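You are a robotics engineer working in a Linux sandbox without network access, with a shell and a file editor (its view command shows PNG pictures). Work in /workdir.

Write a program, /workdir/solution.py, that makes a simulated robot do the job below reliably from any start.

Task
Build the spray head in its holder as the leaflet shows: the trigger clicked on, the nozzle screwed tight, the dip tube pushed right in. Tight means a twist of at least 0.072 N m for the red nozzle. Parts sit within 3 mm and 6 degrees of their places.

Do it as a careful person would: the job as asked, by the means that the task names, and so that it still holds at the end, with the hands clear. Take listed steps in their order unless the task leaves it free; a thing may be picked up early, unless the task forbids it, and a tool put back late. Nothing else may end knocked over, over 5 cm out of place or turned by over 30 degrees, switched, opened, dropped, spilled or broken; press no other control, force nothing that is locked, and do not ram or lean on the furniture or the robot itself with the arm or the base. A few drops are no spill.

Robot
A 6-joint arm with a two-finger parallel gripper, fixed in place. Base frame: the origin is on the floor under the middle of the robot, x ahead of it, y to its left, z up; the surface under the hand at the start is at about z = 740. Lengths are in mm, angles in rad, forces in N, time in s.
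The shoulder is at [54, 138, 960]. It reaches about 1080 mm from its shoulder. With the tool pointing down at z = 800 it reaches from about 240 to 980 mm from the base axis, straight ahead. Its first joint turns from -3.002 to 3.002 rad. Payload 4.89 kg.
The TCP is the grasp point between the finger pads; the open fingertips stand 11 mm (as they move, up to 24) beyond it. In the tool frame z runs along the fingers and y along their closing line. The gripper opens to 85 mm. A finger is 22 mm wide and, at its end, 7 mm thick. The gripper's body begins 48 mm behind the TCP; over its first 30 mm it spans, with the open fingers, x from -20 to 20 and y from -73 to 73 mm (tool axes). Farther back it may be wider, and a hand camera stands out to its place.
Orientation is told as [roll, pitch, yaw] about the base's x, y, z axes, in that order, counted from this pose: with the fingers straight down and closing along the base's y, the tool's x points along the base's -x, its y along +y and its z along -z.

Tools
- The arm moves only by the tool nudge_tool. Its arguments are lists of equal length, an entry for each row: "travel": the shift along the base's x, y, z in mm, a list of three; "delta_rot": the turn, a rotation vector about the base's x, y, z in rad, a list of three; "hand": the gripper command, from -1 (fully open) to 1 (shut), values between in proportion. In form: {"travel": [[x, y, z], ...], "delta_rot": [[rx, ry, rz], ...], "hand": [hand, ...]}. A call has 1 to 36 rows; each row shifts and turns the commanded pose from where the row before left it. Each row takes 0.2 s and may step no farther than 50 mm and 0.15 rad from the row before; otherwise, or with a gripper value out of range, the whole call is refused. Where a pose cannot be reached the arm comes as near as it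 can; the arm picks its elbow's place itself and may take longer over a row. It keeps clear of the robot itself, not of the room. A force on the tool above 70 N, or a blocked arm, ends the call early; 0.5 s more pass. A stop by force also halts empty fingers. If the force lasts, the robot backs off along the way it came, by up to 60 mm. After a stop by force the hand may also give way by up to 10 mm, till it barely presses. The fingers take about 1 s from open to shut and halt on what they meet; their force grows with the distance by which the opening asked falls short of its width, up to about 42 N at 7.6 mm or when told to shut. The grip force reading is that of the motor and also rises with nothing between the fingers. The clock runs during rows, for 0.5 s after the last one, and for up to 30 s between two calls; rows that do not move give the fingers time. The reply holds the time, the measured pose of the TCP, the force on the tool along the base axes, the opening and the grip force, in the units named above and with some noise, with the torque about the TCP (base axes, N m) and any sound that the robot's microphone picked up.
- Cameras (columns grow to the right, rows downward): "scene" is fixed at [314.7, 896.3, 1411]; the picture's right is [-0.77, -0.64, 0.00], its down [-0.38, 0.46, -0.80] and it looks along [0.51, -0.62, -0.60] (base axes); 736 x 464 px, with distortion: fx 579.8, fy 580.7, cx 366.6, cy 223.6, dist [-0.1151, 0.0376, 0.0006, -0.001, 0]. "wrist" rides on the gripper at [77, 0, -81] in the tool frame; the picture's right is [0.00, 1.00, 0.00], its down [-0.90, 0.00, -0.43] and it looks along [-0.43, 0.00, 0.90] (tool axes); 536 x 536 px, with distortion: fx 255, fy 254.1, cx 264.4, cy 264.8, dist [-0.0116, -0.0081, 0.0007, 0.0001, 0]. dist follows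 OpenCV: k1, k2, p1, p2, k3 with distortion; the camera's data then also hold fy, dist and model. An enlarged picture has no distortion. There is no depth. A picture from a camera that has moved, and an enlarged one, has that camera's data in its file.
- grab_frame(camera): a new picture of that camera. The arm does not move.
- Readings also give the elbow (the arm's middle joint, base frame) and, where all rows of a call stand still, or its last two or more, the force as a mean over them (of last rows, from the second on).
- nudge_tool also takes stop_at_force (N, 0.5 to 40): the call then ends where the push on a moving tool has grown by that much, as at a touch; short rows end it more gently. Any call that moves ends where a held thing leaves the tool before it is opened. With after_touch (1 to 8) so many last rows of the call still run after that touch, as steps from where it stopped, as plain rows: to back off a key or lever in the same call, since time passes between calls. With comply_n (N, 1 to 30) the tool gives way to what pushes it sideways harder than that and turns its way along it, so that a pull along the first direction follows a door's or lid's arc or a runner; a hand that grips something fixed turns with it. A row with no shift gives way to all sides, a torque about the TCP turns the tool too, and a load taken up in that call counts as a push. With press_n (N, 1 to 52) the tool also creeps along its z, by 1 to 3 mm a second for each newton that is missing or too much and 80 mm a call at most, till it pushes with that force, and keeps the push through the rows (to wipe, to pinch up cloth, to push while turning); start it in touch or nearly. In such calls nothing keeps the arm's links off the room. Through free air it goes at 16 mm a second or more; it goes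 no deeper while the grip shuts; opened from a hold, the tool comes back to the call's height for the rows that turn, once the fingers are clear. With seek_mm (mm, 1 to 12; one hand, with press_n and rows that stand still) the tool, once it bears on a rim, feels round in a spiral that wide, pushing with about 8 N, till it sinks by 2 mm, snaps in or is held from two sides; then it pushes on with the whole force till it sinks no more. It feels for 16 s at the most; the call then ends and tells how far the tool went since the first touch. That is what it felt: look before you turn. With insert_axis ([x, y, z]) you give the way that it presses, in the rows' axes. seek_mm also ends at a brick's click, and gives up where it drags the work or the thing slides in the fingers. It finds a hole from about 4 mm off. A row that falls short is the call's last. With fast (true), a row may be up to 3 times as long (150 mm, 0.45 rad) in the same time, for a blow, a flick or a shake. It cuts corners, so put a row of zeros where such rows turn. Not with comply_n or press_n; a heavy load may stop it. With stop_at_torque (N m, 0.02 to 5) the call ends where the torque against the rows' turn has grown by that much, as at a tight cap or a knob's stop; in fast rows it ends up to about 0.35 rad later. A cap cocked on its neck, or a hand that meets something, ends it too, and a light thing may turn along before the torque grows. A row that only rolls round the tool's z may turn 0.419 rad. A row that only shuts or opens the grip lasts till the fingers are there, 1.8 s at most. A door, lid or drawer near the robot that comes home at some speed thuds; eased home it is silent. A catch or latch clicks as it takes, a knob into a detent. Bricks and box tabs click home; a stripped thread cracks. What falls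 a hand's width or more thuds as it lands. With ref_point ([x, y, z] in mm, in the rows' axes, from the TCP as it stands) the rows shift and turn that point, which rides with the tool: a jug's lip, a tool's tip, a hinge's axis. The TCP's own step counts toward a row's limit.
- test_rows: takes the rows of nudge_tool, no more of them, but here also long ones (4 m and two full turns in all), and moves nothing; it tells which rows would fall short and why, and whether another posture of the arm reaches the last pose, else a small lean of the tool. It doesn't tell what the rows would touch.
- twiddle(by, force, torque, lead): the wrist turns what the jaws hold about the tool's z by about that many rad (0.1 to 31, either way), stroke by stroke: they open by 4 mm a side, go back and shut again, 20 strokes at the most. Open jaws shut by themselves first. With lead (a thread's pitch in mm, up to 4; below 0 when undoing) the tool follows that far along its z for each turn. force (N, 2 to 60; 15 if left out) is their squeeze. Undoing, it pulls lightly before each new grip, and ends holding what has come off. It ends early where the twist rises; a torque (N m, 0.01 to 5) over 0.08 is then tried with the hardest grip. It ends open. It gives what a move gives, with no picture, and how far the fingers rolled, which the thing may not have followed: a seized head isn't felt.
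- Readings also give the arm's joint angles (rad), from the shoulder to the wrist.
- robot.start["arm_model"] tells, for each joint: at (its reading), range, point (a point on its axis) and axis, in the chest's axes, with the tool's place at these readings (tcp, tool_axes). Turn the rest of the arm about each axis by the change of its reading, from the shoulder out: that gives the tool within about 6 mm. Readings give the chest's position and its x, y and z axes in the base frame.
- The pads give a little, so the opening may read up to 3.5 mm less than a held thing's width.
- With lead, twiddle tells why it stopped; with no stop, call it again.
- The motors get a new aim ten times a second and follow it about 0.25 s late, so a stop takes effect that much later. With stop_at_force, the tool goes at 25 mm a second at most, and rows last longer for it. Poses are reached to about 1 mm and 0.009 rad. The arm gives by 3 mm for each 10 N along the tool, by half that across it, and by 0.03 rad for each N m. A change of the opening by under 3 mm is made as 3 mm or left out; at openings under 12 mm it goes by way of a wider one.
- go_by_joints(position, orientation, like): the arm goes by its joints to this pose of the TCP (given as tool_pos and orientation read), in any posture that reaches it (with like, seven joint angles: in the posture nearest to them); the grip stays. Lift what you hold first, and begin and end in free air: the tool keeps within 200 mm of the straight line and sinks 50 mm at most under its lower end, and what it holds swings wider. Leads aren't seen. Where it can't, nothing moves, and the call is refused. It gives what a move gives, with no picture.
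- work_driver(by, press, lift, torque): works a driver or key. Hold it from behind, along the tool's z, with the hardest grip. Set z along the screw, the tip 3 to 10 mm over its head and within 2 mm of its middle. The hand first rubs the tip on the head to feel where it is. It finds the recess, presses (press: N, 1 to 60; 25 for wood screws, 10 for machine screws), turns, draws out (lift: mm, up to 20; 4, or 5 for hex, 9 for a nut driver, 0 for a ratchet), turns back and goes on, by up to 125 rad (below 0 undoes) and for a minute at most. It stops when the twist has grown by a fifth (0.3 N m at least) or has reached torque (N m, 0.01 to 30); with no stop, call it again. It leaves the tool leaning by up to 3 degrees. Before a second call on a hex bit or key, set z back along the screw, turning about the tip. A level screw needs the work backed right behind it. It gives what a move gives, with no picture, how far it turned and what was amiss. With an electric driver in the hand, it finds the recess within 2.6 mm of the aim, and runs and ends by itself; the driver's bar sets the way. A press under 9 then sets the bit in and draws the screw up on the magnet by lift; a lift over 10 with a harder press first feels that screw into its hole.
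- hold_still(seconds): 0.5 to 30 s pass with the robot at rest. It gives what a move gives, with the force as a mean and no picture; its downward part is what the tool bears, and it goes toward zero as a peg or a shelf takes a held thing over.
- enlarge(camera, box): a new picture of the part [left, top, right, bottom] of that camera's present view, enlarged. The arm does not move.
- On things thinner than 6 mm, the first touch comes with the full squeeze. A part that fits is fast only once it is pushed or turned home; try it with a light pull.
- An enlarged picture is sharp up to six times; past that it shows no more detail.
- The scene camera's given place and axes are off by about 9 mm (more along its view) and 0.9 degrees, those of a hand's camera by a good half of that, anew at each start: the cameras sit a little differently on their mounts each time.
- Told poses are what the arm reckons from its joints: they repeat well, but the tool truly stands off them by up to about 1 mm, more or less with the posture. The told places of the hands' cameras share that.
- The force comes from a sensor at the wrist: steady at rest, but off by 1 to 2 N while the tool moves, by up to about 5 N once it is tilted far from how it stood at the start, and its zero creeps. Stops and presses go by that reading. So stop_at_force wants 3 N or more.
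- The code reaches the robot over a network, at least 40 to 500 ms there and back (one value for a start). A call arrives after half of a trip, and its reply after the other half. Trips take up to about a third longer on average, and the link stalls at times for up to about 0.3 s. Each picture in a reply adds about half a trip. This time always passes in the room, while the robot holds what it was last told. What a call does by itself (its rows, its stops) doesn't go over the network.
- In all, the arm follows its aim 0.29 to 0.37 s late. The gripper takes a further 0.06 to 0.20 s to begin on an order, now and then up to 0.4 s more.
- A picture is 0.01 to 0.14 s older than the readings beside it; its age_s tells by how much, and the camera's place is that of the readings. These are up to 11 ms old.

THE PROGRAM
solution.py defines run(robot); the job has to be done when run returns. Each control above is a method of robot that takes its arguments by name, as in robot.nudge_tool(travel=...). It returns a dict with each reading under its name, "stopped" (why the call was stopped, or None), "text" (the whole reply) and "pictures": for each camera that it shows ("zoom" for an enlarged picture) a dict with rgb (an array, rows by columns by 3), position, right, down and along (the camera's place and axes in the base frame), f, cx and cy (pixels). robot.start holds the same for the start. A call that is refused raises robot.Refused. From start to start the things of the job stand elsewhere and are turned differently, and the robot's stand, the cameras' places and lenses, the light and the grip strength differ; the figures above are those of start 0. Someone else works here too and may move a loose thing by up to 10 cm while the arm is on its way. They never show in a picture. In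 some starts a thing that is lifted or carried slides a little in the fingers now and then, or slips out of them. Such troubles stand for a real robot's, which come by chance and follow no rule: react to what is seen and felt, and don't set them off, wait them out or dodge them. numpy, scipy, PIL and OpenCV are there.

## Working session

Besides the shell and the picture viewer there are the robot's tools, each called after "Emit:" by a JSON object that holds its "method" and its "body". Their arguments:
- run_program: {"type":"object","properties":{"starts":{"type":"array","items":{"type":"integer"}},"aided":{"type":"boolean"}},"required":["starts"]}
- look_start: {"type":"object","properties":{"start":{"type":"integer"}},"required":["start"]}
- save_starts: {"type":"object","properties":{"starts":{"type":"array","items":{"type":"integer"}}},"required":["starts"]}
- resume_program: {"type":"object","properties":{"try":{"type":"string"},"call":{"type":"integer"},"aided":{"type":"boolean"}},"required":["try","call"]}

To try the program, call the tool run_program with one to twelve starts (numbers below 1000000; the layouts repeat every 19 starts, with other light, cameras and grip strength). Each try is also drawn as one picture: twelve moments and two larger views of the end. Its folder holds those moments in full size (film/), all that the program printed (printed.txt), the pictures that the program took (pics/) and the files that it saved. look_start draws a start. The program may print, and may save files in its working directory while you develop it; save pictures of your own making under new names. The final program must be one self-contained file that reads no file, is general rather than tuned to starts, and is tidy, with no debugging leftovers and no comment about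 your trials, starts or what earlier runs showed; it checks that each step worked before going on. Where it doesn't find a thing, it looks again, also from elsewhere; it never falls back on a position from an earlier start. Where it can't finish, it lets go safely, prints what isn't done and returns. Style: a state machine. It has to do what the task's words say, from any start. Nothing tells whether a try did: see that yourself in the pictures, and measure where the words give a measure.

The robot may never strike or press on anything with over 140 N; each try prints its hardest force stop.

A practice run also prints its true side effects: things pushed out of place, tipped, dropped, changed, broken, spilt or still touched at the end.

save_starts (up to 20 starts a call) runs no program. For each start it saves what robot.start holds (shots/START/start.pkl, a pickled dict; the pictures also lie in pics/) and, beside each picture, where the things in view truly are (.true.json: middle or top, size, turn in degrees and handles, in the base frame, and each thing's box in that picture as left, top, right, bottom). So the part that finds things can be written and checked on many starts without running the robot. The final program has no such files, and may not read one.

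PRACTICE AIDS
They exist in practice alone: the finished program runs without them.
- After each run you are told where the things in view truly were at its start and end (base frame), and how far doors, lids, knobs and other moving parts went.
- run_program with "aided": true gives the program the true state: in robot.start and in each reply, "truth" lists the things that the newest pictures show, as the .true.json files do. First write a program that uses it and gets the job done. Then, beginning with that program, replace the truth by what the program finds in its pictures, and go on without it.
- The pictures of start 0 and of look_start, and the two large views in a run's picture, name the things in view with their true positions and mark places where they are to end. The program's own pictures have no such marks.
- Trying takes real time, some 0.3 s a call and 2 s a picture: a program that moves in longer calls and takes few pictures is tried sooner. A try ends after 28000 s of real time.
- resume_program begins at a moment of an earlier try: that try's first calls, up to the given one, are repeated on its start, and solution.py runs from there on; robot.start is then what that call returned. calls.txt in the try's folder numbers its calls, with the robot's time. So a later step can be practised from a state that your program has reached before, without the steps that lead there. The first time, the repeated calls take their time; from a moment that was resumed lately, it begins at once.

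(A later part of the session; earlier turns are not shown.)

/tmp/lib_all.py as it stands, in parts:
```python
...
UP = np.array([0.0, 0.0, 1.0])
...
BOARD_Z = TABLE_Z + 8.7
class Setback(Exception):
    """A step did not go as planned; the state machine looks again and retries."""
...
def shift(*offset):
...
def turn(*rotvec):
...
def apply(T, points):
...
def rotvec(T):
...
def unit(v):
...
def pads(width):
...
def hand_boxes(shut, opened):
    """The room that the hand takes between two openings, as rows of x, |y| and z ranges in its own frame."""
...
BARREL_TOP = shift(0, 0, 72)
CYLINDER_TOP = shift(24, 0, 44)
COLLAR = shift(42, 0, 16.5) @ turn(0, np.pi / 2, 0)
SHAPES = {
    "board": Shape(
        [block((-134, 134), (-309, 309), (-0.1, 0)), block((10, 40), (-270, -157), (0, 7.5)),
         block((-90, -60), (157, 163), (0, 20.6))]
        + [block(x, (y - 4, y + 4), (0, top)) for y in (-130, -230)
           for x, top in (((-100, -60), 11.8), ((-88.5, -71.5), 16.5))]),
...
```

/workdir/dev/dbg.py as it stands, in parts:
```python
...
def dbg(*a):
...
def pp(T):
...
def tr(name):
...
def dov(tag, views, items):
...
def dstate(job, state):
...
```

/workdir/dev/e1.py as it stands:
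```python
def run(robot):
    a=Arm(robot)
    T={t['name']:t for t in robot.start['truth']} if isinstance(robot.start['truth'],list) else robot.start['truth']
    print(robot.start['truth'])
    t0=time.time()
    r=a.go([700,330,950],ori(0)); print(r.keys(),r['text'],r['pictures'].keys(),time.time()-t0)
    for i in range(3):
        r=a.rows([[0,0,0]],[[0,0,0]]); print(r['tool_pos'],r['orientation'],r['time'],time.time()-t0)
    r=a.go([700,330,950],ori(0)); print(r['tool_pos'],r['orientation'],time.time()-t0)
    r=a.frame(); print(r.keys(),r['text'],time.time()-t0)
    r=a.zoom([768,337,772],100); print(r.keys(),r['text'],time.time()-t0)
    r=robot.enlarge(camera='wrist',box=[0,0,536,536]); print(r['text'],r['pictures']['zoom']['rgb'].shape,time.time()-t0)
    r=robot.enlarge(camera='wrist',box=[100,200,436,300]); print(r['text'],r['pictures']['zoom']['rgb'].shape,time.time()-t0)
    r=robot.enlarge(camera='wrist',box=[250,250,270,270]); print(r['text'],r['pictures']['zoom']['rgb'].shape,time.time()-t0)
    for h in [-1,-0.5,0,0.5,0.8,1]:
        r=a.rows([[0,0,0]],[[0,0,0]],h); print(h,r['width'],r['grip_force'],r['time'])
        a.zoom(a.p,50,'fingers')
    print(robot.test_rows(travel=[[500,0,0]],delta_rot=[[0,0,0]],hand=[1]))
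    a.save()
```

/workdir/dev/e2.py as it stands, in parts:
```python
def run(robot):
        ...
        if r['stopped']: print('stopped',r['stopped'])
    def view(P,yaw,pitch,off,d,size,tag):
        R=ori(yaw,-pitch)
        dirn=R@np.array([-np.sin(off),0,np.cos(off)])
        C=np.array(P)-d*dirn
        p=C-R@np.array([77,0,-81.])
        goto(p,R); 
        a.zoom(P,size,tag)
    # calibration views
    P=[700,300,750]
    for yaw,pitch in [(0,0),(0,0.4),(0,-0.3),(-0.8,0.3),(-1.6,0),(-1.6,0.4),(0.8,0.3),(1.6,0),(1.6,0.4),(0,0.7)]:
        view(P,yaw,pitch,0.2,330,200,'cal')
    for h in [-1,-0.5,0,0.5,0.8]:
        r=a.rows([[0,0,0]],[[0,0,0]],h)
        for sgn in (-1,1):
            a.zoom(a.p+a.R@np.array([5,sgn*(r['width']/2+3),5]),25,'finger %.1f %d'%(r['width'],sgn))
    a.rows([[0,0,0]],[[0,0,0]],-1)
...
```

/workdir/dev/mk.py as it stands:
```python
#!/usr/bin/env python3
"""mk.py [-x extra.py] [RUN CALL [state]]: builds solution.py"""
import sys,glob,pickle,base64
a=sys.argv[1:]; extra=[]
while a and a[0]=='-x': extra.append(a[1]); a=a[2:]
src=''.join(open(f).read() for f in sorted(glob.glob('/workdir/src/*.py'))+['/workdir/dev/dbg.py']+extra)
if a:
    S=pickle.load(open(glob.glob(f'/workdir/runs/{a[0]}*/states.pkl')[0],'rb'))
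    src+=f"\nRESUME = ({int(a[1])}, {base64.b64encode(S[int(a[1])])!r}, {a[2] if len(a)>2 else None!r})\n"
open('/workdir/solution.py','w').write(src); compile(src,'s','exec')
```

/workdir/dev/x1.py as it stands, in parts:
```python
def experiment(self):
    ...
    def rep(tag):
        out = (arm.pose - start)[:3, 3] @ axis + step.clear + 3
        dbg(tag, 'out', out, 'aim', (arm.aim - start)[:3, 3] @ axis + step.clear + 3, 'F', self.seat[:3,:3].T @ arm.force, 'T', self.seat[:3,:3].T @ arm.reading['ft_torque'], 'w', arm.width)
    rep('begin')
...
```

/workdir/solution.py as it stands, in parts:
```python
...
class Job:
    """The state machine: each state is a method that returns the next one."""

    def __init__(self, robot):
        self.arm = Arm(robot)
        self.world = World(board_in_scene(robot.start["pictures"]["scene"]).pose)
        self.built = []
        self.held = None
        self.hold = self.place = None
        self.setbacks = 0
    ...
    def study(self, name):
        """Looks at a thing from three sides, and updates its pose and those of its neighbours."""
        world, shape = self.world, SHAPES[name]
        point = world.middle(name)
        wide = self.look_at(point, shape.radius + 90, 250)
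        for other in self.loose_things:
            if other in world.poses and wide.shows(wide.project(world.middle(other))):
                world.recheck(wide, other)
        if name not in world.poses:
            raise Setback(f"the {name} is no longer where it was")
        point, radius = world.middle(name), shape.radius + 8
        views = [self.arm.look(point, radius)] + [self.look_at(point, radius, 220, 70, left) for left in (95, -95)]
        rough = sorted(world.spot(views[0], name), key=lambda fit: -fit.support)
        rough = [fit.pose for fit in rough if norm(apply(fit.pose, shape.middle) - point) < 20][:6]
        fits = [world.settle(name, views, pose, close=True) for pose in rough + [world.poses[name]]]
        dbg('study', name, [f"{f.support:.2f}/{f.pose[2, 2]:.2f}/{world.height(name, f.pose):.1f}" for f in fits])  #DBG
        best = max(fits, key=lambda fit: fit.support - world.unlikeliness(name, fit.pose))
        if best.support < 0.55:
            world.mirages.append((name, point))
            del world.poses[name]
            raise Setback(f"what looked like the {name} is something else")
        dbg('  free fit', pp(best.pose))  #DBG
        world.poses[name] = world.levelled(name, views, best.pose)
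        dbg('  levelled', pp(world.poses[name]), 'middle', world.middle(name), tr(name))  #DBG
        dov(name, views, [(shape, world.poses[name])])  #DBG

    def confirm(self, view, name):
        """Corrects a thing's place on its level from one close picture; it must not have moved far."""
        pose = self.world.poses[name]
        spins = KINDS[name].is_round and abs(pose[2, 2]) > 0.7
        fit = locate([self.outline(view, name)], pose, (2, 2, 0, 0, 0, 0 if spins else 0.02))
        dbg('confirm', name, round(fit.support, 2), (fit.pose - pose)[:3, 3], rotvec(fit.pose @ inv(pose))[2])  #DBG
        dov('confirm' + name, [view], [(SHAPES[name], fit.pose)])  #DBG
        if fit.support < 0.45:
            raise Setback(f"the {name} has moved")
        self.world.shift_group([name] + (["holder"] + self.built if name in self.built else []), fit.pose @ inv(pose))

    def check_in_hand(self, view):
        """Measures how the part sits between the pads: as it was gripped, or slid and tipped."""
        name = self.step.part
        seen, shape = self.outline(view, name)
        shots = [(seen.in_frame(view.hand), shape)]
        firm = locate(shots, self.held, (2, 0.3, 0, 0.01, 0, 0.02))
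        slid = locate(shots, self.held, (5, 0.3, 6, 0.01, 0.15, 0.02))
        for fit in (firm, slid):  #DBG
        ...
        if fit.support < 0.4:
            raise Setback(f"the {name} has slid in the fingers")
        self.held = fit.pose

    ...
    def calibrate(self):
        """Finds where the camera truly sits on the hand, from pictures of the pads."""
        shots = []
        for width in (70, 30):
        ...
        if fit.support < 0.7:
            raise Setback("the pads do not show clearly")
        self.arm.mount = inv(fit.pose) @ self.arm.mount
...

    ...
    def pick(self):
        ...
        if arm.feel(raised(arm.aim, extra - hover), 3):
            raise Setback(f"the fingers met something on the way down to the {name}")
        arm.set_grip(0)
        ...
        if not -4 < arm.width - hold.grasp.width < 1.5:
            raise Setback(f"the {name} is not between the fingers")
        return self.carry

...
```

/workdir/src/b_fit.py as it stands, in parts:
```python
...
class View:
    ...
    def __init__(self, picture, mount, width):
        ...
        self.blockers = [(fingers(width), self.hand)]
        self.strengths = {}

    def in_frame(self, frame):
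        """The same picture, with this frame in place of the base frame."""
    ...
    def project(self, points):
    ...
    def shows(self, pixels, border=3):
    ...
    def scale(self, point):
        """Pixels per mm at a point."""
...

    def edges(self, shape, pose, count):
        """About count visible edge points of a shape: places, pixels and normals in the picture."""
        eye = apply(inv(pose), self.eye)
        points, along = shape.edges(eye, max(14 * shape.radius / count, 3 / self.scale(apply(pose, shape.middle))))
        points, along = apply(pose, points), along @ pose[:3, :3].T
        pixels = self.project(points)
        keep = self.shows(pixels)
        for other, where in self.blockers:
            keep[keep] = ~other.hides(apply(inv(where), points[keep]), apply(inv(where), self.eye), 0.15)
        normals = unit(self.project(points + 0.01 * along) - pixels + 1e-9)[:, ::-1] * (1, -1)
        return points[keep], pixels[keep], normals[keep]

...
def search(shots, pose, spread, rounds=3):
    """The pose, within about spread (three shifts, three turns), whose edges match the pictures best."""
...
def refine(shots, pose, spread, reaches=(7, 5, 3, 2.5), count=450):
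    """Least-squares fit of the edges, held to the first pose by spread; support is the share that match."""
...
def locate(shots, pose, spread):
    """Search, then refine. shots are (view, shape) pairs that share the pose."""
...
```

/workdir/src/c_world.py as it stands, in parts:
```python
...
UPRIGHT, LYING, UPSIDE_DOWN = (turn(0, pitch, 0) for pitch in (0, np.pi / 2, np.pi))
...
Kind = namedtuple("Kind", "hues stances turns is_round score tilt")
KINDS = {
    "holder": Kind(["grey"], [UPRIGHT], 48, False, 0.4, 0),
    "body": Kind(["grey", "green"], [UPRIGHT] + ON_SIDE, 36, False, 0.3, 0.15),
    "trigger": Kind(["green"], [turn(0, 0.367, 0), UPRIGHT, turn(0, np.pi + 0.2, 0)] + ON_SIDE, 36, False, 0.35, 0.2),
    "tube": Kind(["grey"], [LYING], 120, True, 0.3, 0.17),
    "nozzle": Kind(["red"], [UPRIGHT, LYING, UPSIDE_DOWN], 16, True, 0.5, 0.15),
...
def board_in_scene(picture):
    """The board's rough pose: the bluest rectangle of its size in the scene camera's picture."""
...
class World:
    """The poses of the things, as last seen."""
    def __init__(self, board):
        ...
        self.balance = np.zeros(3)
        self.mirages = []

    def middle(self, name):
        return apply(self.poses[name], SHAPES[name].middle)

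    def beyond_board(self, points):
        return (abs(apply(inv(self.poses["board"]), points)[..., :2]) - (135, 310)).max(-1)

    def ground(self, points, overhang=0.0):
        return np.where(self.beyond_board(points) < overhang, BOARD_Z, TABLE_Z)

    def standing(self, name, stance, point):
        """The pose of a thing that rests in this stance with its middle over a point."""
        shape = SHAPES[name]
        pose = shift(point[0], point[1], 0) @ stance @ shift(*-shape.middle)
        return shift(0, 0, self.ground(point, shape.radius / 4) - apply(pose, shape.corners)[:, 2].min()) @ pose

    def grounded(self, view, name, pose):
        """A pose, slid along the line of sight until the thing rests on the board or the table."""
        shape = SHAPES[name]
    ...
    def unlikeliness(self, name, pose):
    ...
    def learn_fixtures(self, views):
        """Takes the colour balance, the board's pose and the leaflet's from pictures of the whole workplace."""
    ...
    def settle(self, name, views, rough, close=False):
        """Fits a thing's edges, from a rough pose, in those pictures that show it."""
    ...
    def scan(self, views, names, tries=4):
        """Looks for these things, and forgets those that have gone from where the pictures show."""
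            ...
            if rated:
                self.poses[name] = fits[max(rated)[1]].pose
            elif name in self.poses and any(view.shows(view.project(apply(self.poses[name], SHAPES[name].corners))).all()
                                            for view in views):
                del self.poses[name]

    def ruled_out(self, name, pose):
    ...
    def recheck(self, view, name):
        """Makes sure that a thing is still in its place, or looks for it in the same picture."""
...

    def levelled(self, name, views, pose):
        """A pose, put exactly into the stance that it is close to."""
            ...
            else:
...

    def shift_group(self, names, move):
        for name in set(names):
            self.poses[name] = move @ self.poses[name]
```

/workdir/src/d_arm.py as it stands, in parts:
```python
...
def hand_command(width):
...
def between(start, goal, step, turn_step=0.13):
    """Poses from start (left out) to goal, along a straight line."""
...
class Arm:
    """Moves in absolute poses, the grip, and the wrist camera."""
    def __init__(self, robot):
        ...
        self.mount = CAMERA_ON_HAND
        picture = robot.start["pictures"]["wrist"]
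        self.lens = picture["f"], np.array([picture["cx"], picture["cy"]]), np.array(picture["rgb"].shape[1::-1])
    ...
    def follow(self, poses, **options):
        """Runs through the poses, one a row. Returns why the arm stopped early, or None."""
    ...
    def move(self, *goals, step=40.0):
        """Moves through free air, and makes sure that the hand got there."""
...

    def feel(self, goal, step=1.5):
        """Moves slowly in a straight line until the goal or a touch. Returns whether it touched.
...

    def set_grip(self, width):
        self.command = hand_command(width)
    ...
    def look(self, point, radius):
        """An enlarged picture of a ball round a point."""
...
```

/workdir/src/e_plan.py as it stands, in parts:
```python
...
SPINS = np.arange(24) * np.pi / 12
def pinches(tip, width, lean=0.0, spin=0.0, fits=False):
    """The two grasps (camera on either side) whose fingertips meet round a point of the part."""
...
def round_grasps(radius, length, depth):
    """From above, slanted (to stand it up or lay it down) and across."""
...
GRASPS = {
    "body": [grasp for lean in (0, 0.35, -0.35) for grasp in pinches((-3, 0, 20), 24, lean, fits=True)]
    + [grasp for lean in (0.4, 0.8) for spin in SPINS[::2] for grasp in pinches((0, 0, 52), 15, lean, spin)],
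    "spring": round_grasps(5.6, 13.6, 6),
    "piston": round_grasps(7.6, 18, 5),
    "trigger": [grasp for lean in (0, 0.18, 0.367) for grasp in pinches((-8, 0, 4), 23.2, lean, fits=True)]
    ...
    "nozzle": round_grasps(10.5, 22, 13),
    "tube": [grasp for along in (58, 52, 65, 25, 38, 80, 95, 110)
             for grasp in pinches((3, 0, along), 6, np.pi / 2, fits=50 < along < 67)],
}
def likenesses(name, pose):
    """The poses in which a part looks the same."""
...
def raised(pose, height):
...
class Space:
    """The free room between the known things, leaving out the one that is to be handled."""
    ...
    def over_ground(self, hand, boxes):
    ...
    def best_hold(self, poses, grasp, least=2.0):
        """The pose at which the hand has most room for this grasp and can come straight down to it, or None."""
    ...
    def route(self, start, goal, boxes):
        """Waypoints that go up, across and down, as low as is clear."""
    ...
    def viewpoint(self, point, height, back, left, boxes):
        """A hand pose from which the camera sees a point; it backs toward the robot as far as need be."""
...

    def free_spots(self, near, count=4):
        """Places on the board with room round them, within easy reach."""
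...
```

```bash
cd /workdir; cp -r src /tmp/src_bak1; python3 - <<'E'
s=open('src/b_fit.py').read()
s=s.replace("""        self.strengths = {}

""","""        self.focus = None
        self.strengths = {}

""",1)
old=s[s.index("    def edges(self, shape, pose, count):"):s.index("        for other, where in self.blockers:")]
new='''    def edges(self, shape, pose, count):
        """About count visible edge points of a shape (within the focus): places, pixels and normals in the picture."""
        middle, radius = self.focus or (shape.middle, shape.radius)
        step = max(14 * radius / count, 3 / self.scale(apply(pose, middle)))
        points, along = shape.edges(apply(inv(pose), self.eye), step)
        keep = norm(points - middle, axis=1) <= radius
        points, along = apply(pose, points), along @ pose[:3, :3].T
        pixels = self.project(points)
        keep &= self.shows(pixels)
'''
s=s.replace(old,new)
open('src/b_fit.py','w').write(s)

s=open('src/c_world.py').read()
s=s.replace("""        self.mirages = []

""","""        self.mirages = []
        self.riders = {}

    def put(self, name, pose):
        \"\"\"Sets a thing's pose, and with it the poses of the parts built on it.\"\"\"
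        self.poses[name] = pose
        for rider, (base, relative) in self.riders.items():
            if base == name:
                self.put(rider, pose @ relative)

    def mount(self, name, base, pose):
        self.riders[name] = base, inv(self.poses[base]) @ pose
        self.put(name, pose)

    def forget(self, name):
        for lost in [name] + (list(self.riders) if name == "holder" else []):
            self.poses.pop(lost, None)

""",1)
s=s.replace("self.poses[name] = fits[max(rated)[1]].pose","self.put(name, fits[max(rated)[1]].pose)")
s=s.replace("                del self.poses[name]\n","                self.forget(name)\n")
s=s[:s.index("\n    def shift_group")]
s=s.replace('"tube": Kind(["grey"], [LYING], 120','"tube": Kind(["grey"], [turn(0, np.pi / 2 - 0.026, 0)], 120')
open('src/c_world.py','w').write(s)

s=open('src/d_arm.py').read()
old=s[s.index("    def feel(self"):s.index("    def set_grip")]
new='''    def give_way(self, way):
        """Takes away the push along a direction."""
        self.follow([shift(*way * ((self.pose - self.aim)[:3, 3] @ way)) @ self.aim])

    def feel(self, offset, step=1.5):
        """Shifts the hand slowly, as far as the offset or a touch. Returns whether it touched.

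        The force reading is only steady at rest, so a stop counts once a small further push meets resistance.
        """
        start, goal, way, free = self.aim, shift(*offset) @ self.aim, unit(offset), self.force
        for _ in range(4):
            stopped = self.follow(between(self.aim, goal, step) + [goal], stop_at_force=6)
            if stopped:
                self.aim = shift(*(way * ((self.pose - start)[:3, 3] @ way)).round(1)) @ start
                self.follow([shift(*1.3 * way) @ self.aim])
            if (free - self.force) @ way > 2 or norm(free - self.force) > 5:
                self.give_way(way)
                return True
            if not stopped or (goal - self.aim)[:3, 3] @ way < 0.3:
                return False
        return True

    def press(self, way, force, travel):
        """Pushes on in small steps until a click, or up to this force or travel. Returns whether it clicked."""
        start, free, clicked = self.pose, self.force, False
        while not clicked and (free - self.force) @ way < force and (self.pose - start)[:3, 3] @ way < travel:
            if self.follow([shift(*way * (0.8 - 0.8 * way[2])) @ self.aim] * 2):
                break
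            clicked = any(sound in str(self.reading.get("heard")) for sound in ("snap", "click"))
            dbg('press', (self.pose - start)[:3, 3], (free - self.force) @ way, self.force, self.reading['ft_torque'], self.width)  #DBG
        self.give_way(way)
        return clicked

'''
s=s.replace(old,new)
open('src/d_arm.py','w').write(s)

s=open('src/e_plan.py').read()
s=s.replace("round_grasps(7.6, 18, 5)","round_grasps(7.6, 18, 4.5)")
s=s.replace("""for along in (58, 52, 65, 25, 38, 80, 95, 110)
             for grasp in pinches((3, 0, along), 6, np.pi / 2, fits=50 < along < 67)],""","""for along in (58, 52, 65, 25, 38, 80, 95, 110)
             for grasp in pinches((3, 0, along), 6, np.pi / 2, fits=50 < along < 67)],""")
old=s[s.index("    def free_spots"):]
new='''    def holds(self, poses, grasps, least=2.0):
        """The holds that these grasps allow, the best first."""
        return sorted(filter(None, (self.best_hold(poses, grasp, least) for grasp in grasps)), key=lambda hold: -hold.merit)

    def resting_places(self, name, near, count=4):
        """Poses in which a part could be put down on the board, with room round it and within easy reach."""
        kind, shape = KINDS[name], SHAPES[name]
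        things = cKDTree(self.points[self.points[:, 2] > BOARD_Z + 1, :2])
        spots = apply(self.world.poses["board"], [(x, y, 0) for x in range(-90, 91, 15) for y in range(-260, 261, 15)])
        merit = (np.minimum(things.query(spots[:, :2])[0], 85) - 0.05 * norm(spots - near, axis=1)
                 - 0.5 * (norm(spots[:, :2], axis=1) - 780).clip(0))
        chosen, poses = [], []
        for spot in spots[np.argsort(-merit)]:
            if len(chosen) < count and all(norm(spot - other) > 60 for other in chosen):
                chosen.append(spot)
        for spot, stance in product(chosen, kind.stances[:2 if kind.is_round else 1]):
            for yaw in SPINS[:1] if kind.is_round and stance is UPRIGHT else SPINS[::2]:
                pose = self.world.standing(name, turn(0, 0, yaw) @ stance, spot)
                points = apply(pose, shape.skin[::5])
                if things.query(points[:, :2])[0].min() > 12 and self.world.beyond_board(points).max() < -10:
                    poses.append(pose)
        return poses

    def regrasp(self, name, holds, wanted):
        """One of the holds and a place to put the part down, on the way to one of the wanted grasps."""
        near = holds[0].pose[:3, 3]
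        places = [likenesses(name, pose) for pose in self.resting_places(name, near)]
        for _ in range(3):
            useful = [(next_holds[0].merit, poses) for poses in places for next_holds in [self.holds(poses, wanted)] if next_holds]
            useful = sorted(useful, key=lambda entry: -entry[0])[:16]
            options = [(hold.merit + place.merit + merit, hold, place) for hold in holds[:10] for merit, poses in useful
                       for place in self.holds(poses, [hold.grasp])]
            if options:
                return max(options, key=lambda option: option[0])[1:]
            wanted = [grasp for grasp in GRASPS[name] if any(self.best_hold(poses, grasp) for _, poses in useful[:5])]
        raise Setback(f"there is no way to turn the {name} round")
'''
s=s.replace(old,new)
open('src/e_plan.py','w').write(s)
E
cat > src/f_job.py <<'E'


# ---------------------------------------------------------------- the job

# seat: the part's final pose on its base. Counted out along the seat's z, it stands free of the base
# at clear and is set on at loose. mouth: the piece of the base that it is lined up with (middle, radius).
Step = namedtuple("Step", "part base seat clear loose mouth")
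CYLINDER_MOUTH, BARREL_MOUTH = (CYLINDER_TOP[:3, 3], 15), (BARREL_TOP[:3, 3], 14)
STEPS = [
    Step("body", "holder", shift(-77.2, 0, 24.3), 10, 0, None),
    Step("spring", "body", shift(24, 0, 20), 24, 17.8, CYLINDER_MOUTH),
    Step("piston", "body", shift(24, 0, 33.6), 10.4, 0, CYLINDER_MOUTH),
    Step("trigger", "body", shift(11.5, 0, 46.4), 25.6, 1.2, BARREL_MOUTH),
    Step("pin", "body", shift(0, 0, 57.7), 14.3, 0, BARREL_MOUTH),
    Step("nozzle", "body", shift(0, 0, 60), 18, 4.7, BARREL_MOUTH),
    Step("tube", "holder", shift(-77.2, 0, 24.3) @ COLLAR @ shift(0, 0, 8.4), 13.6, 5, None),
]
SIDESTEPS = [(0, 0), (0, 0.7), (0, -0.7), (1, 0), (-1, 0), (0, 1.4), (0, -1.4), (1.8, 0.4), (-1.8, -0.4)]
OPEN = 85.0
MOST_SETBACKS = 14


class Job:
    """The state machine: each state is a method that returns the next one."""

    def __init__(self, robot):
        self.arm = Arm(robot)
        self.world = World(board_in_scene(robot.start["pictures"]["scene"]).pose)
        self.built = []
        self.held = None                # the part's pose in the hand's frame
        self.hold = self.place = None   # where it is gripped, and where it is let go
        self.direct = False             # whether that place is its seat
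        self.holder_known = False
        self.setbacks = self.surveys = 0

    def run(self):
        state = self.calibrate
        state = getattr(self, 'resumed', state)  #DBG
        while state:
            dstate(self, state)  #DBG
            try:
                state = state()
            except (Setback, self.arm.robot.Refused) as setback:
                print(f"setback: {setback}")
                self.setbacks += 1
                if state == self.give_up:
                    return
                state = self.recover if self.setbacks <= MOST_SETBACKS else self.give_up

    @property
    def step(self):
        return STEPS[len(self.built)] if len(self.built) < len(STEPS) else None

    @property
    def seat(self):
        return self.world.poses[self.step.base] @ self.step.seat

    @property
    def out(self):
        """How far the held part is from its seat, along the way in."""
        return (inv(self.seat) @ self.arm.pose @ self.held)[2, 3]

    @property
    def loose_things(self):
        return [name for name in KINDS if name not in self.built and (self.held is None or name != self.step.part)]

    @property
    def gripping(self):
        return self.held is not None and -4 < self.arm.width - self.hold.grasp.width < 1.5

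    def over_seat(self, out, dx=0.0, dy=0.0):
        """The hand pose that holds the part this far out from its seat."""
        return self.seat @ shift(dx, dy, out) @ self.place.pose @ inv(self.held)

    # ---- moving and looking

    def boxes(self):
        boxes = hand_boxes(self.arm.width, self.arm.width)
        if self.held is not None:
            corners = apply(self.held, SHAPES[self.step.part].corners)
            (left, _, back), (right, _, front) = corners.min(0), corners.max(0)
            boxes = np.r_[boxes, [(left, right, 0, abs(corners[:, 1]).max(), back, front)]]
        return boxes

    def travel(self, goal):
        self.arm.move(*Space(self.world).route(self.arm.aim, goal, self.boxes()) or [goal])

    def look_at(self, point, radius, height, back=0, left=0):
        self.travel(Space(self.world).viewpoint(point, height, back, left, self.boxes()))
        return self.arm.look(point, radius)

    def outline(self, view, name, focus=None):
        """A shot of one thing: the picture, with the other things marked as standing in the way."""
        view = copy(view)
        point = self.world.middle(name) if name in self.world.poses else self.arm.pose[:3, 3]
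        view.focus = focus
        view.blockers = view.blockers + [(SHAPES[other], pose) for other, pose in self.world.poses.items()
                                         if other in KINDS and other != name and norm(self.world.middle(other) - point) < 150]
        if self.held is not None and name != self.step.part:
            view.blockers.append((SHAPES[self.step.part], view.hand @ self.held))
        return view, SHAPES[name]

    def study(self, name):
        """Looks at a thing from three sides, and updates its pose and those of its close neighbours."""
        world, shape = self.world, SHAPES[name]
        wides = [self.look_at(world.middle(name), shape.radius + 100, 250)]
        for other in self.loose_things:
            if other in world.poses and (other == name or other != "holder" and wides[0].shows(wides[0].project(world.middle(other)))):
                world.recheck(wides[0], other)
        if name not in world.poses:
            raise Setback(f"the {name} is not where it was")
        point, radius = world.middle(name), shape.radius + 8
        close = [other for other in self.loose_things if other in world.poses and "holder" not in (name, other)
                 and other != name and world.distance(name, other) < 40]
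        views = [self.arm.look(point, radius)]
        for left in (95, -95):
            views.append(self.look_at(point, radius, 220, 70, left))
            wides += [self.arm.look(point, shape.radius + 80)] if close else []
        rough = sorted(world.spot(views[0], name), key=lambda fit: -fit.support)
        rough = [fit.pose for fit in rough if norm(apply(fit.pose, shape.middle) - point) < 20][:6]
        seen = [self.outline(view, name)[0] for view in views] if self.built and name == "holder" else views
        fits = [world.settle(name, seen, pose, close=True) for pose in rough + [world.poses[name]]]
        dbg('study', name, close, [f"{f.support:.2f}/{f.pose[2, 2]:.2f}/{world.height(name, f.pose):.1f}" for f in fits])  #DBG
        best = max(fits, key=lambda fit: fit.support - world.unlikeliness(name, fit.pose))
        dov(name, views, [(shape, best.pose)])  #DBG
        if best.support < 0.55:
            world.mirages.append((name, point))
            world.forget(name)
            raise Setback(f"what looked like the {name} is something else")
        world.put(name, world.levelled(name, seen, best.pose))
        dbg('  levelled', pp(world.poses[name]), 'middle', world.middle(name), tr(name))  #DBG
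        for other in close:
            fit = world.settle(other, wides, world.poses[other], close=True)
            if fit.support - world.unlikeliness(other, fit.pose) > 0.6:
                world.put(other, fit.pose)

    def confirm(self, view, name, focus=None):
        """Corrects a thing's place on its level from one close picture; it must not have moved far."""
        pose = self.world.poses[name]
        turns = focus is None and not (KINDS[name].is_round and abs(pose[2, 2]) > 0.7)
        fit = locate([self.outline(view, name, focus)], pose, (2, 2, 0, 0, 0, 0.02 * turns))
        dbg('confirm', name, focus is not None, round(fit.support, 2), (fit.pose - pose)[:3, 3], rotvec(fit.pose @ inv(pose))[2])  #DBG
        dov('confirm' + name, [self.outline(view, name, focus)[0]], [(SHAPES[name], fit.pose)])  #DBG
        if fit.support < 0.45:
            raise Setback(f"the {name} has moved")
        self.world.put(name, fit.pose)

    def check_in_hand(self, view):
        """Measures how the part sits between the pads: as it was gripped, or slid and tipped."""
        name = self.step.part
        seen, shape = self.outline(view, name)
        shots = [(seen.in_frame(view.hand), shape)]
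        firm = locate(shots, self.held, (2, 0.3, 0, 0.01, 0, 0.02))
        slid = locate(shots, self.held, (5, 0.3, 6, 0.01, 0.15, 0.02))
        for fit in (firm, slid):  #DBG
            dbg('in hand', name, round(fit.support, 2), apply(fit.pose, shape.middle) - apply(self.held, shape.middle), rotvec(fit.pose @ inv(self.held)))  #DBG
        fit = slid if slid.support > firm.support + 0.12 else firm
        dov('hand' + name, [shots[0][0]], [(shape, fit.pose)])  #DBG
        if fit.support < 0.4:
            raise Setback(f"the {name} has slid in the fingers")
        self.held = fit.pose

    def line_up(self, wanted, point, radius, measure):
        """Brings the hand to the pose that wanted() gives, by pictures to which measure() is applied."""
        for _ in range(3):
            before = wanted()
            measure(self.arm.look(point, radius))
            dbg('line up', (wanted() - before)[:3, 3], rotvec(wanted() @ inv(before)))  #DBG
            self.arm.move(wanted())
            if norm((wanted() - before)[:3, 3]) < 1.2:
                break

    def let_go(self, pose):
        """Opens the fingers round a part that now rests at this pose, and lifts them clear of it."""
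        name, arm = self.step.part, self.arm
        arm.set_grip(self.place.opening)
        self.held = None
        self.world.put(name, pose)
        if arm.feel(UP * (self.clearance(arm.aim, name) + 5), 4):
            raise Setback(f"the fingers caught on the {name}")
        arm.set_grip(OPEN)

    def clearance(self, hand, name):
        """How far the hand must rise for the fingertips to be well above a thing."""
        top = apply(self.world.poses[name], SHAPES[name].corners)[:, 2].max()
        return max(top + 10 + 11 * abs(hand[2, 0]) - apply(hand, (0, 0, 24))[2], 10)

    # ---- states

    def calibrate(self):
        """Finds where the camera truly sits on the hand, from pictures of the pads."""
        shots = []
        for width in (70, 30):
            self.arm.set_grip(width)
            view = self.arm.look(apply(self.arm.pose, (5, 0, 5)), width / 2 + 22)
            view = view.in_frame(view.hand)
            view.blockers = []
            shots.append((view, pads(self.arm.width)))
        self.arm.set_grip(OPEN)
        rough = search(shots, np.eye(4), (14, 12, 16, 0, 0, 0), 4)
        fit = refine(shots, rough, np.array((10, 10, 10, 0.03, 0.03, 0.03)), (9, 7, 5, 3, 2.5, 2.5))
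        dbg('calibration', fit.support)  #DBG
        if fit.support < 0.7:
            raise Setback("the pads do not show clearly")
        self.arm.mount = inv(fit.pose) @ self.arm.mount
        return self.survey

    def survey(self):
        """Looks over the whole workplace for the things that are missing, each time from other places."""
        world = self.world
        height, back, left = [(320, 30, 0), (300, 90, 60), (340, 0, -60)][self.surveys % 3]
        self.surveys += 1
        tiles = [(-100, -240), (-100, 0), (-100, 240), (90, 240), (90, 0), (90, -240)]
        views = [self.look_at(apply(world.poses["board"], (x, y, 0)), 150 + 20 * min(self.surveys - 1, 2), height, back, left)
                 for x, y in tiles]
        world.learn_fixtures(views)
        world.scan(views, [name for name in self.loose_things if name not in world.poses])
        dbg('survey', {n: world.middle(n).round() for n in world.poses})  #DBG
        for name in ("holder", self.step.part):
            if name in self.loose_things and name not in world.poses:
                world.mirages = []
                raise Setback(f"the {name} is not to be seen")
        return self.find

    def find(self):
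        names = ["holder"] * (not self.holder_known) + [self.step.part] * (self.held is None)
        if any(name not in self.world.poses for name in names):
            return self.survey
        for name in names:
            self.study(name)
            self.holder_known = True
        return self.plan if self.held is None else self.replan

    def seat_places(self, space, grasps):
        """The holds at the seat that these grasps allow. Their poses are counted from the seat."""
        lifted = raised(self.seat @ shift(0, 0, self.step.loose), 1.5)
        poses = [pose for pose in likenesses(self.step.part, lifted) if pose[:3, 2] @ lifted[:3, 2] > 0.9]
        return [place._replace(pose=inv(lifted) @ place.pose)
                for place in space.holds(poses, [grasp for grasp in grasps if grasp.fits], 1.0)]

    def plan(self):
        """Chooses a grasp with which the part can be built in, or else a place where it can be gripped anew."""
        name = self.step.part
        space, poses = Space(self.world, name), likenesses(name, self.world.poses[name])
        places = self.seat_places(space, GRASPS[name])
        pairs = [(hold, place) for place in places for hold in space.holds(poses, [place.grasp])]
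        self.direct = bool(pairs)
        if pairs:
            self.hold, self.place = max(pairs, key=lambda pair: pair[0].merit + pair[1].merit)
        else:
            holds = space.holds(poses, GRASPS[name]) or space.holds(poses, GRASPS[name], 0.3)
            if not holds or not places:
                raise Setback(f"there is no room to grip the {name}")
            self.hold, self.place = space.regrasp(name, holds, [place.grasp for place in places])
        dbg('plan', self.direct, [g is self.hold.grasp for g in GRASPS[name]].index(True), self.hold.merit, self.hold.opening, pp(self.hold.pose @ self.hold.grasp.hand), self.place.merit, pp(self.place.pose @ self.place.grasp.hand))  #DBG
        return self.pick

    def replan(self):
        """With the part in the hand after a setback: tries its seat once more, or else puts it down."""
        name, space = self.step.part, Space(self.world)
        places = self.seat_places(space, [self.hold.grasp]) if self.direct else []
        if places:
            self.place, self.direct = places[0], False
            return self.carry
        places = [place for pose in space.resting_places(name, self.arm.pose[:3, 3])
                  for place in space.holds(likenesses(name, pose), [self.hold.grasp])]
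        if not places:
            raise Setback(f"there is no place to put the {name} down")
        self.place = max(places, key=lambda place: place.merit)
        return self.put_down

    def pick(self):
        name, arm, world, hold = self.step.part, self.arm, self.world, self.hold
        world.put(name, hold.pose)
        hover = self.clearance(hold.pose @ hold.grasp.hand, name)

        def above():
            return raised(world.poses[name] @ hold.grasp.hand, hover)

        arm.set_grip(min(hold.opening + 10, OPEN))
        self.travel(above())
        self.line_up(above, world.middle(name), SHAPES[name].radius + 8, lambda view: self.confirm(view, name))
        arm.set_grip(hold.opening)
        drop = min(hover, Space(world).over_ground(above(), hand_boxes(hold.grasp.width, hold.opening)) - 1.4)
        if arm.feel(-UP * drop, 3):
            raise Setback(f"the fingers met something on the way down to the {name}")
        arm.set_grip(0)
        dbg('gripped', arm.width, arm.reading['grip_force'], arm.force, arm.reading['ft_torque'])  #DBG
        self.held = inv(raised(above(), -drop)) @ world.poses[name]
        if not self.gripping:
            raise Setback(f"the {name} is not between the fingers")
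        world.forget(name)
        arm.move(raised(arm.aim, 25))
        return self.carry if self.direct else self.put_down

    def put_down(self):
        """Rests the part on the board, to be gripped anew."""
        name, arm = self.step.part, self.arm

        def above():
            return raised(self.place.pose, 8) @ inv(self.held)

        self.travel(above())
        self.line_up(above, apply(arm.pose @ self.held, SHAPES[name].middle), SHAPES[name].radius + 8, self.check_in_hand)
        arm.feel(-UP * 14, 1)
        dbg('put down', (arm.pose @ self.held - self.place.pose)[:3, 3])  #DBG
        self.let_go(self.place.pose)
        return self.find

    def carry(self):
        """Brings the part over its seat and lines it up there."""
        step, arm = self.step, self.arm
        lift = 14 if step.part == "tube" else 5

        def above():
            return raised(self.over_seat(step.clear + 3), lift)

        def measure(view):
            self.check_in_hand(view)
            self.confirm(view, step.base, step.mouth)

        self.travel(raised(above(), 10))
        if arm.feel(-UP * 10, 3):
            raise Setback(f"the {step.part} met something above its seat")
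        self.line_up(above, apply(self.seat, (0, 0, step.clear)), 45 if step.part in ("body", "tube", "trigger") else 30, measure)
        if arm.feel(-UP * lift):
            raise Setback(f"the {step.part} met something above its seat")
        return self.insert

    def insert(self):
        """Eases the part in. Where it lands on a rim, it is lifted off and tried a little to the side."""
        step, arm, way = self.step, self.arm, -self.seat[:3, 2]
        out = step.clear + 3
        for dx, dy in SIDESTEPS:
            arm.move(self.over_seat(out, dx, dy))
            touched = arm.feel(way * (out - step.loose + 2.5 * (step.part != "spring")), 1)
            dbg('insert', dx, dy, touched, 'out', self.out, arm.force)  #DBG
            if not self.gripping:
                raise Setback(f"the {step.part} has left the fingers")
            if self.out < step.loose + 3:
                return {"trigger": self.click_trigger, "nozzle": self.screw_nozzle, "tube": self.push_tube}.get(step.part, self.release)
            out = self.out + 2
            arm.move(self.over_seat(out, dx, dy))
        raise Setback(f"the {step.part} does not go in")

    def click_trigger(self):
        if not self.arm.press(-self.seat[:3, 2], 32, 5):
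            raise Setback("the trigger does not click")
        return self.release

    def screw_nozzle(self):
        return x_nozzle(self)

    def push_tube(self):
        return x_tube(self)

    def release(self):
        self.let_go(self.seat @ self.place.pose)
        return self.inspect

    def inspect(self):
        """Makes sure by pictures that the part sits in its place."""
        step, world = self.step, self.world
        name, shape = step.part, SHAPES[step.part]
        views = [self.look_at(world.middle(name), shape.radius + 10, 230, back, left) for back, left in ((0, 0), (70, 95), (70, -95))]
        fit = locate([self.outline(view, name) for view in views], world.poses[name], (3, 3, 5, 0.03, 0.03, 0.03))
        dbg('AFTER', name, fit.support, pp(inv(self.seat) @ fit.pose), tr(name), tr('body'))  #DBG
        dov('after' + name, views, [(shape, fit.pose)])  #DBG
        world.mount(name, step.base, fit.pose if name != "spring" else self.seat)
        self.built.append(name)
        return self.find if self.step else self.finish

    def finish(self):
        print("done: the spray head is built")

    def recover(self):
        """Gets the hand into free air, with the part if it still has it."""
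        arm = self.arm
        if self.held is not None and not self.gripping:
            name, self.held = self.step.part, None
            self.world.put(name, self.world.standing(name, KINDS[name].stances[0], arm.pose[:3, 3]))
            arm.set_grip(self.hold.opening)
        if self.held is not None and self.step.base in self.world.poses:
            if norm((arm.pose @ self.held - self.seat)[:3, 3]) < self.step.clear + 2:
                arm.feel(self.seat[:3, 2] * (self.step.clear + 3 - self.out), 2)
            self.holder_known = False
        arm.feel(UP * np.clip(BOARD_Z + 160 - arm.pose[2, 3], 2, 80), 4)
        if self.held is None:
            arm.set_grip(OPEN)
        return self.find if self.surveys else self.calibrate

    def give_up(self):
        print("not done: " + ", ".join(step.part for step in STEPS[len(self.built):]))
E
python3 - <<'E'
s=open('/workdir/src/c_world.py').read()
s=s.replace("""    def beyond_board(""","""    def distance(self, a, b):
        \"\"\"The gap between two things, seen from above.\"\"\"
        first, second = (apply(self.poses[name], SHAPES[name].skin[::3])[:, :2] for name in (a, b))
        return cKDTree(first).query(second)[0].min()

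    def beyond_board(""",1)
open('/workdir/src/c_world.py','w').write(s)
E
cat > dev/x4.py <<'E'

def x_nozzle(self):
    arm = self.arm
    for k in range(2):
        arm.reading = arm.robot.twiddle(by=25, force=15, torque=0.1, lead=2); arm.aim = arm.pose
        dbg('twiddled', {k: arm.reading.get(k) for k in ('stopped', 'heard', 'fingers rolled', 'strokes', 'ft_torque', 'width')}, self.out)
        if arm.reading['stopped']: break
    arm.command = hand_command(arm.width)
    dstate(self, self.release)
    return self.release

def x_tube(self):
    arm = self.arm; way = -self.seat[:3, 2]
    dov('tube', [arm.look(apply(self.seat, (0, 0, 13)), 45)], [])
    dbg('clicked', arm.press(way, 30, 14), self.out)
    return self.release
E
dev/mk.py -x dev/x4.py
```

```text
(no output)
```

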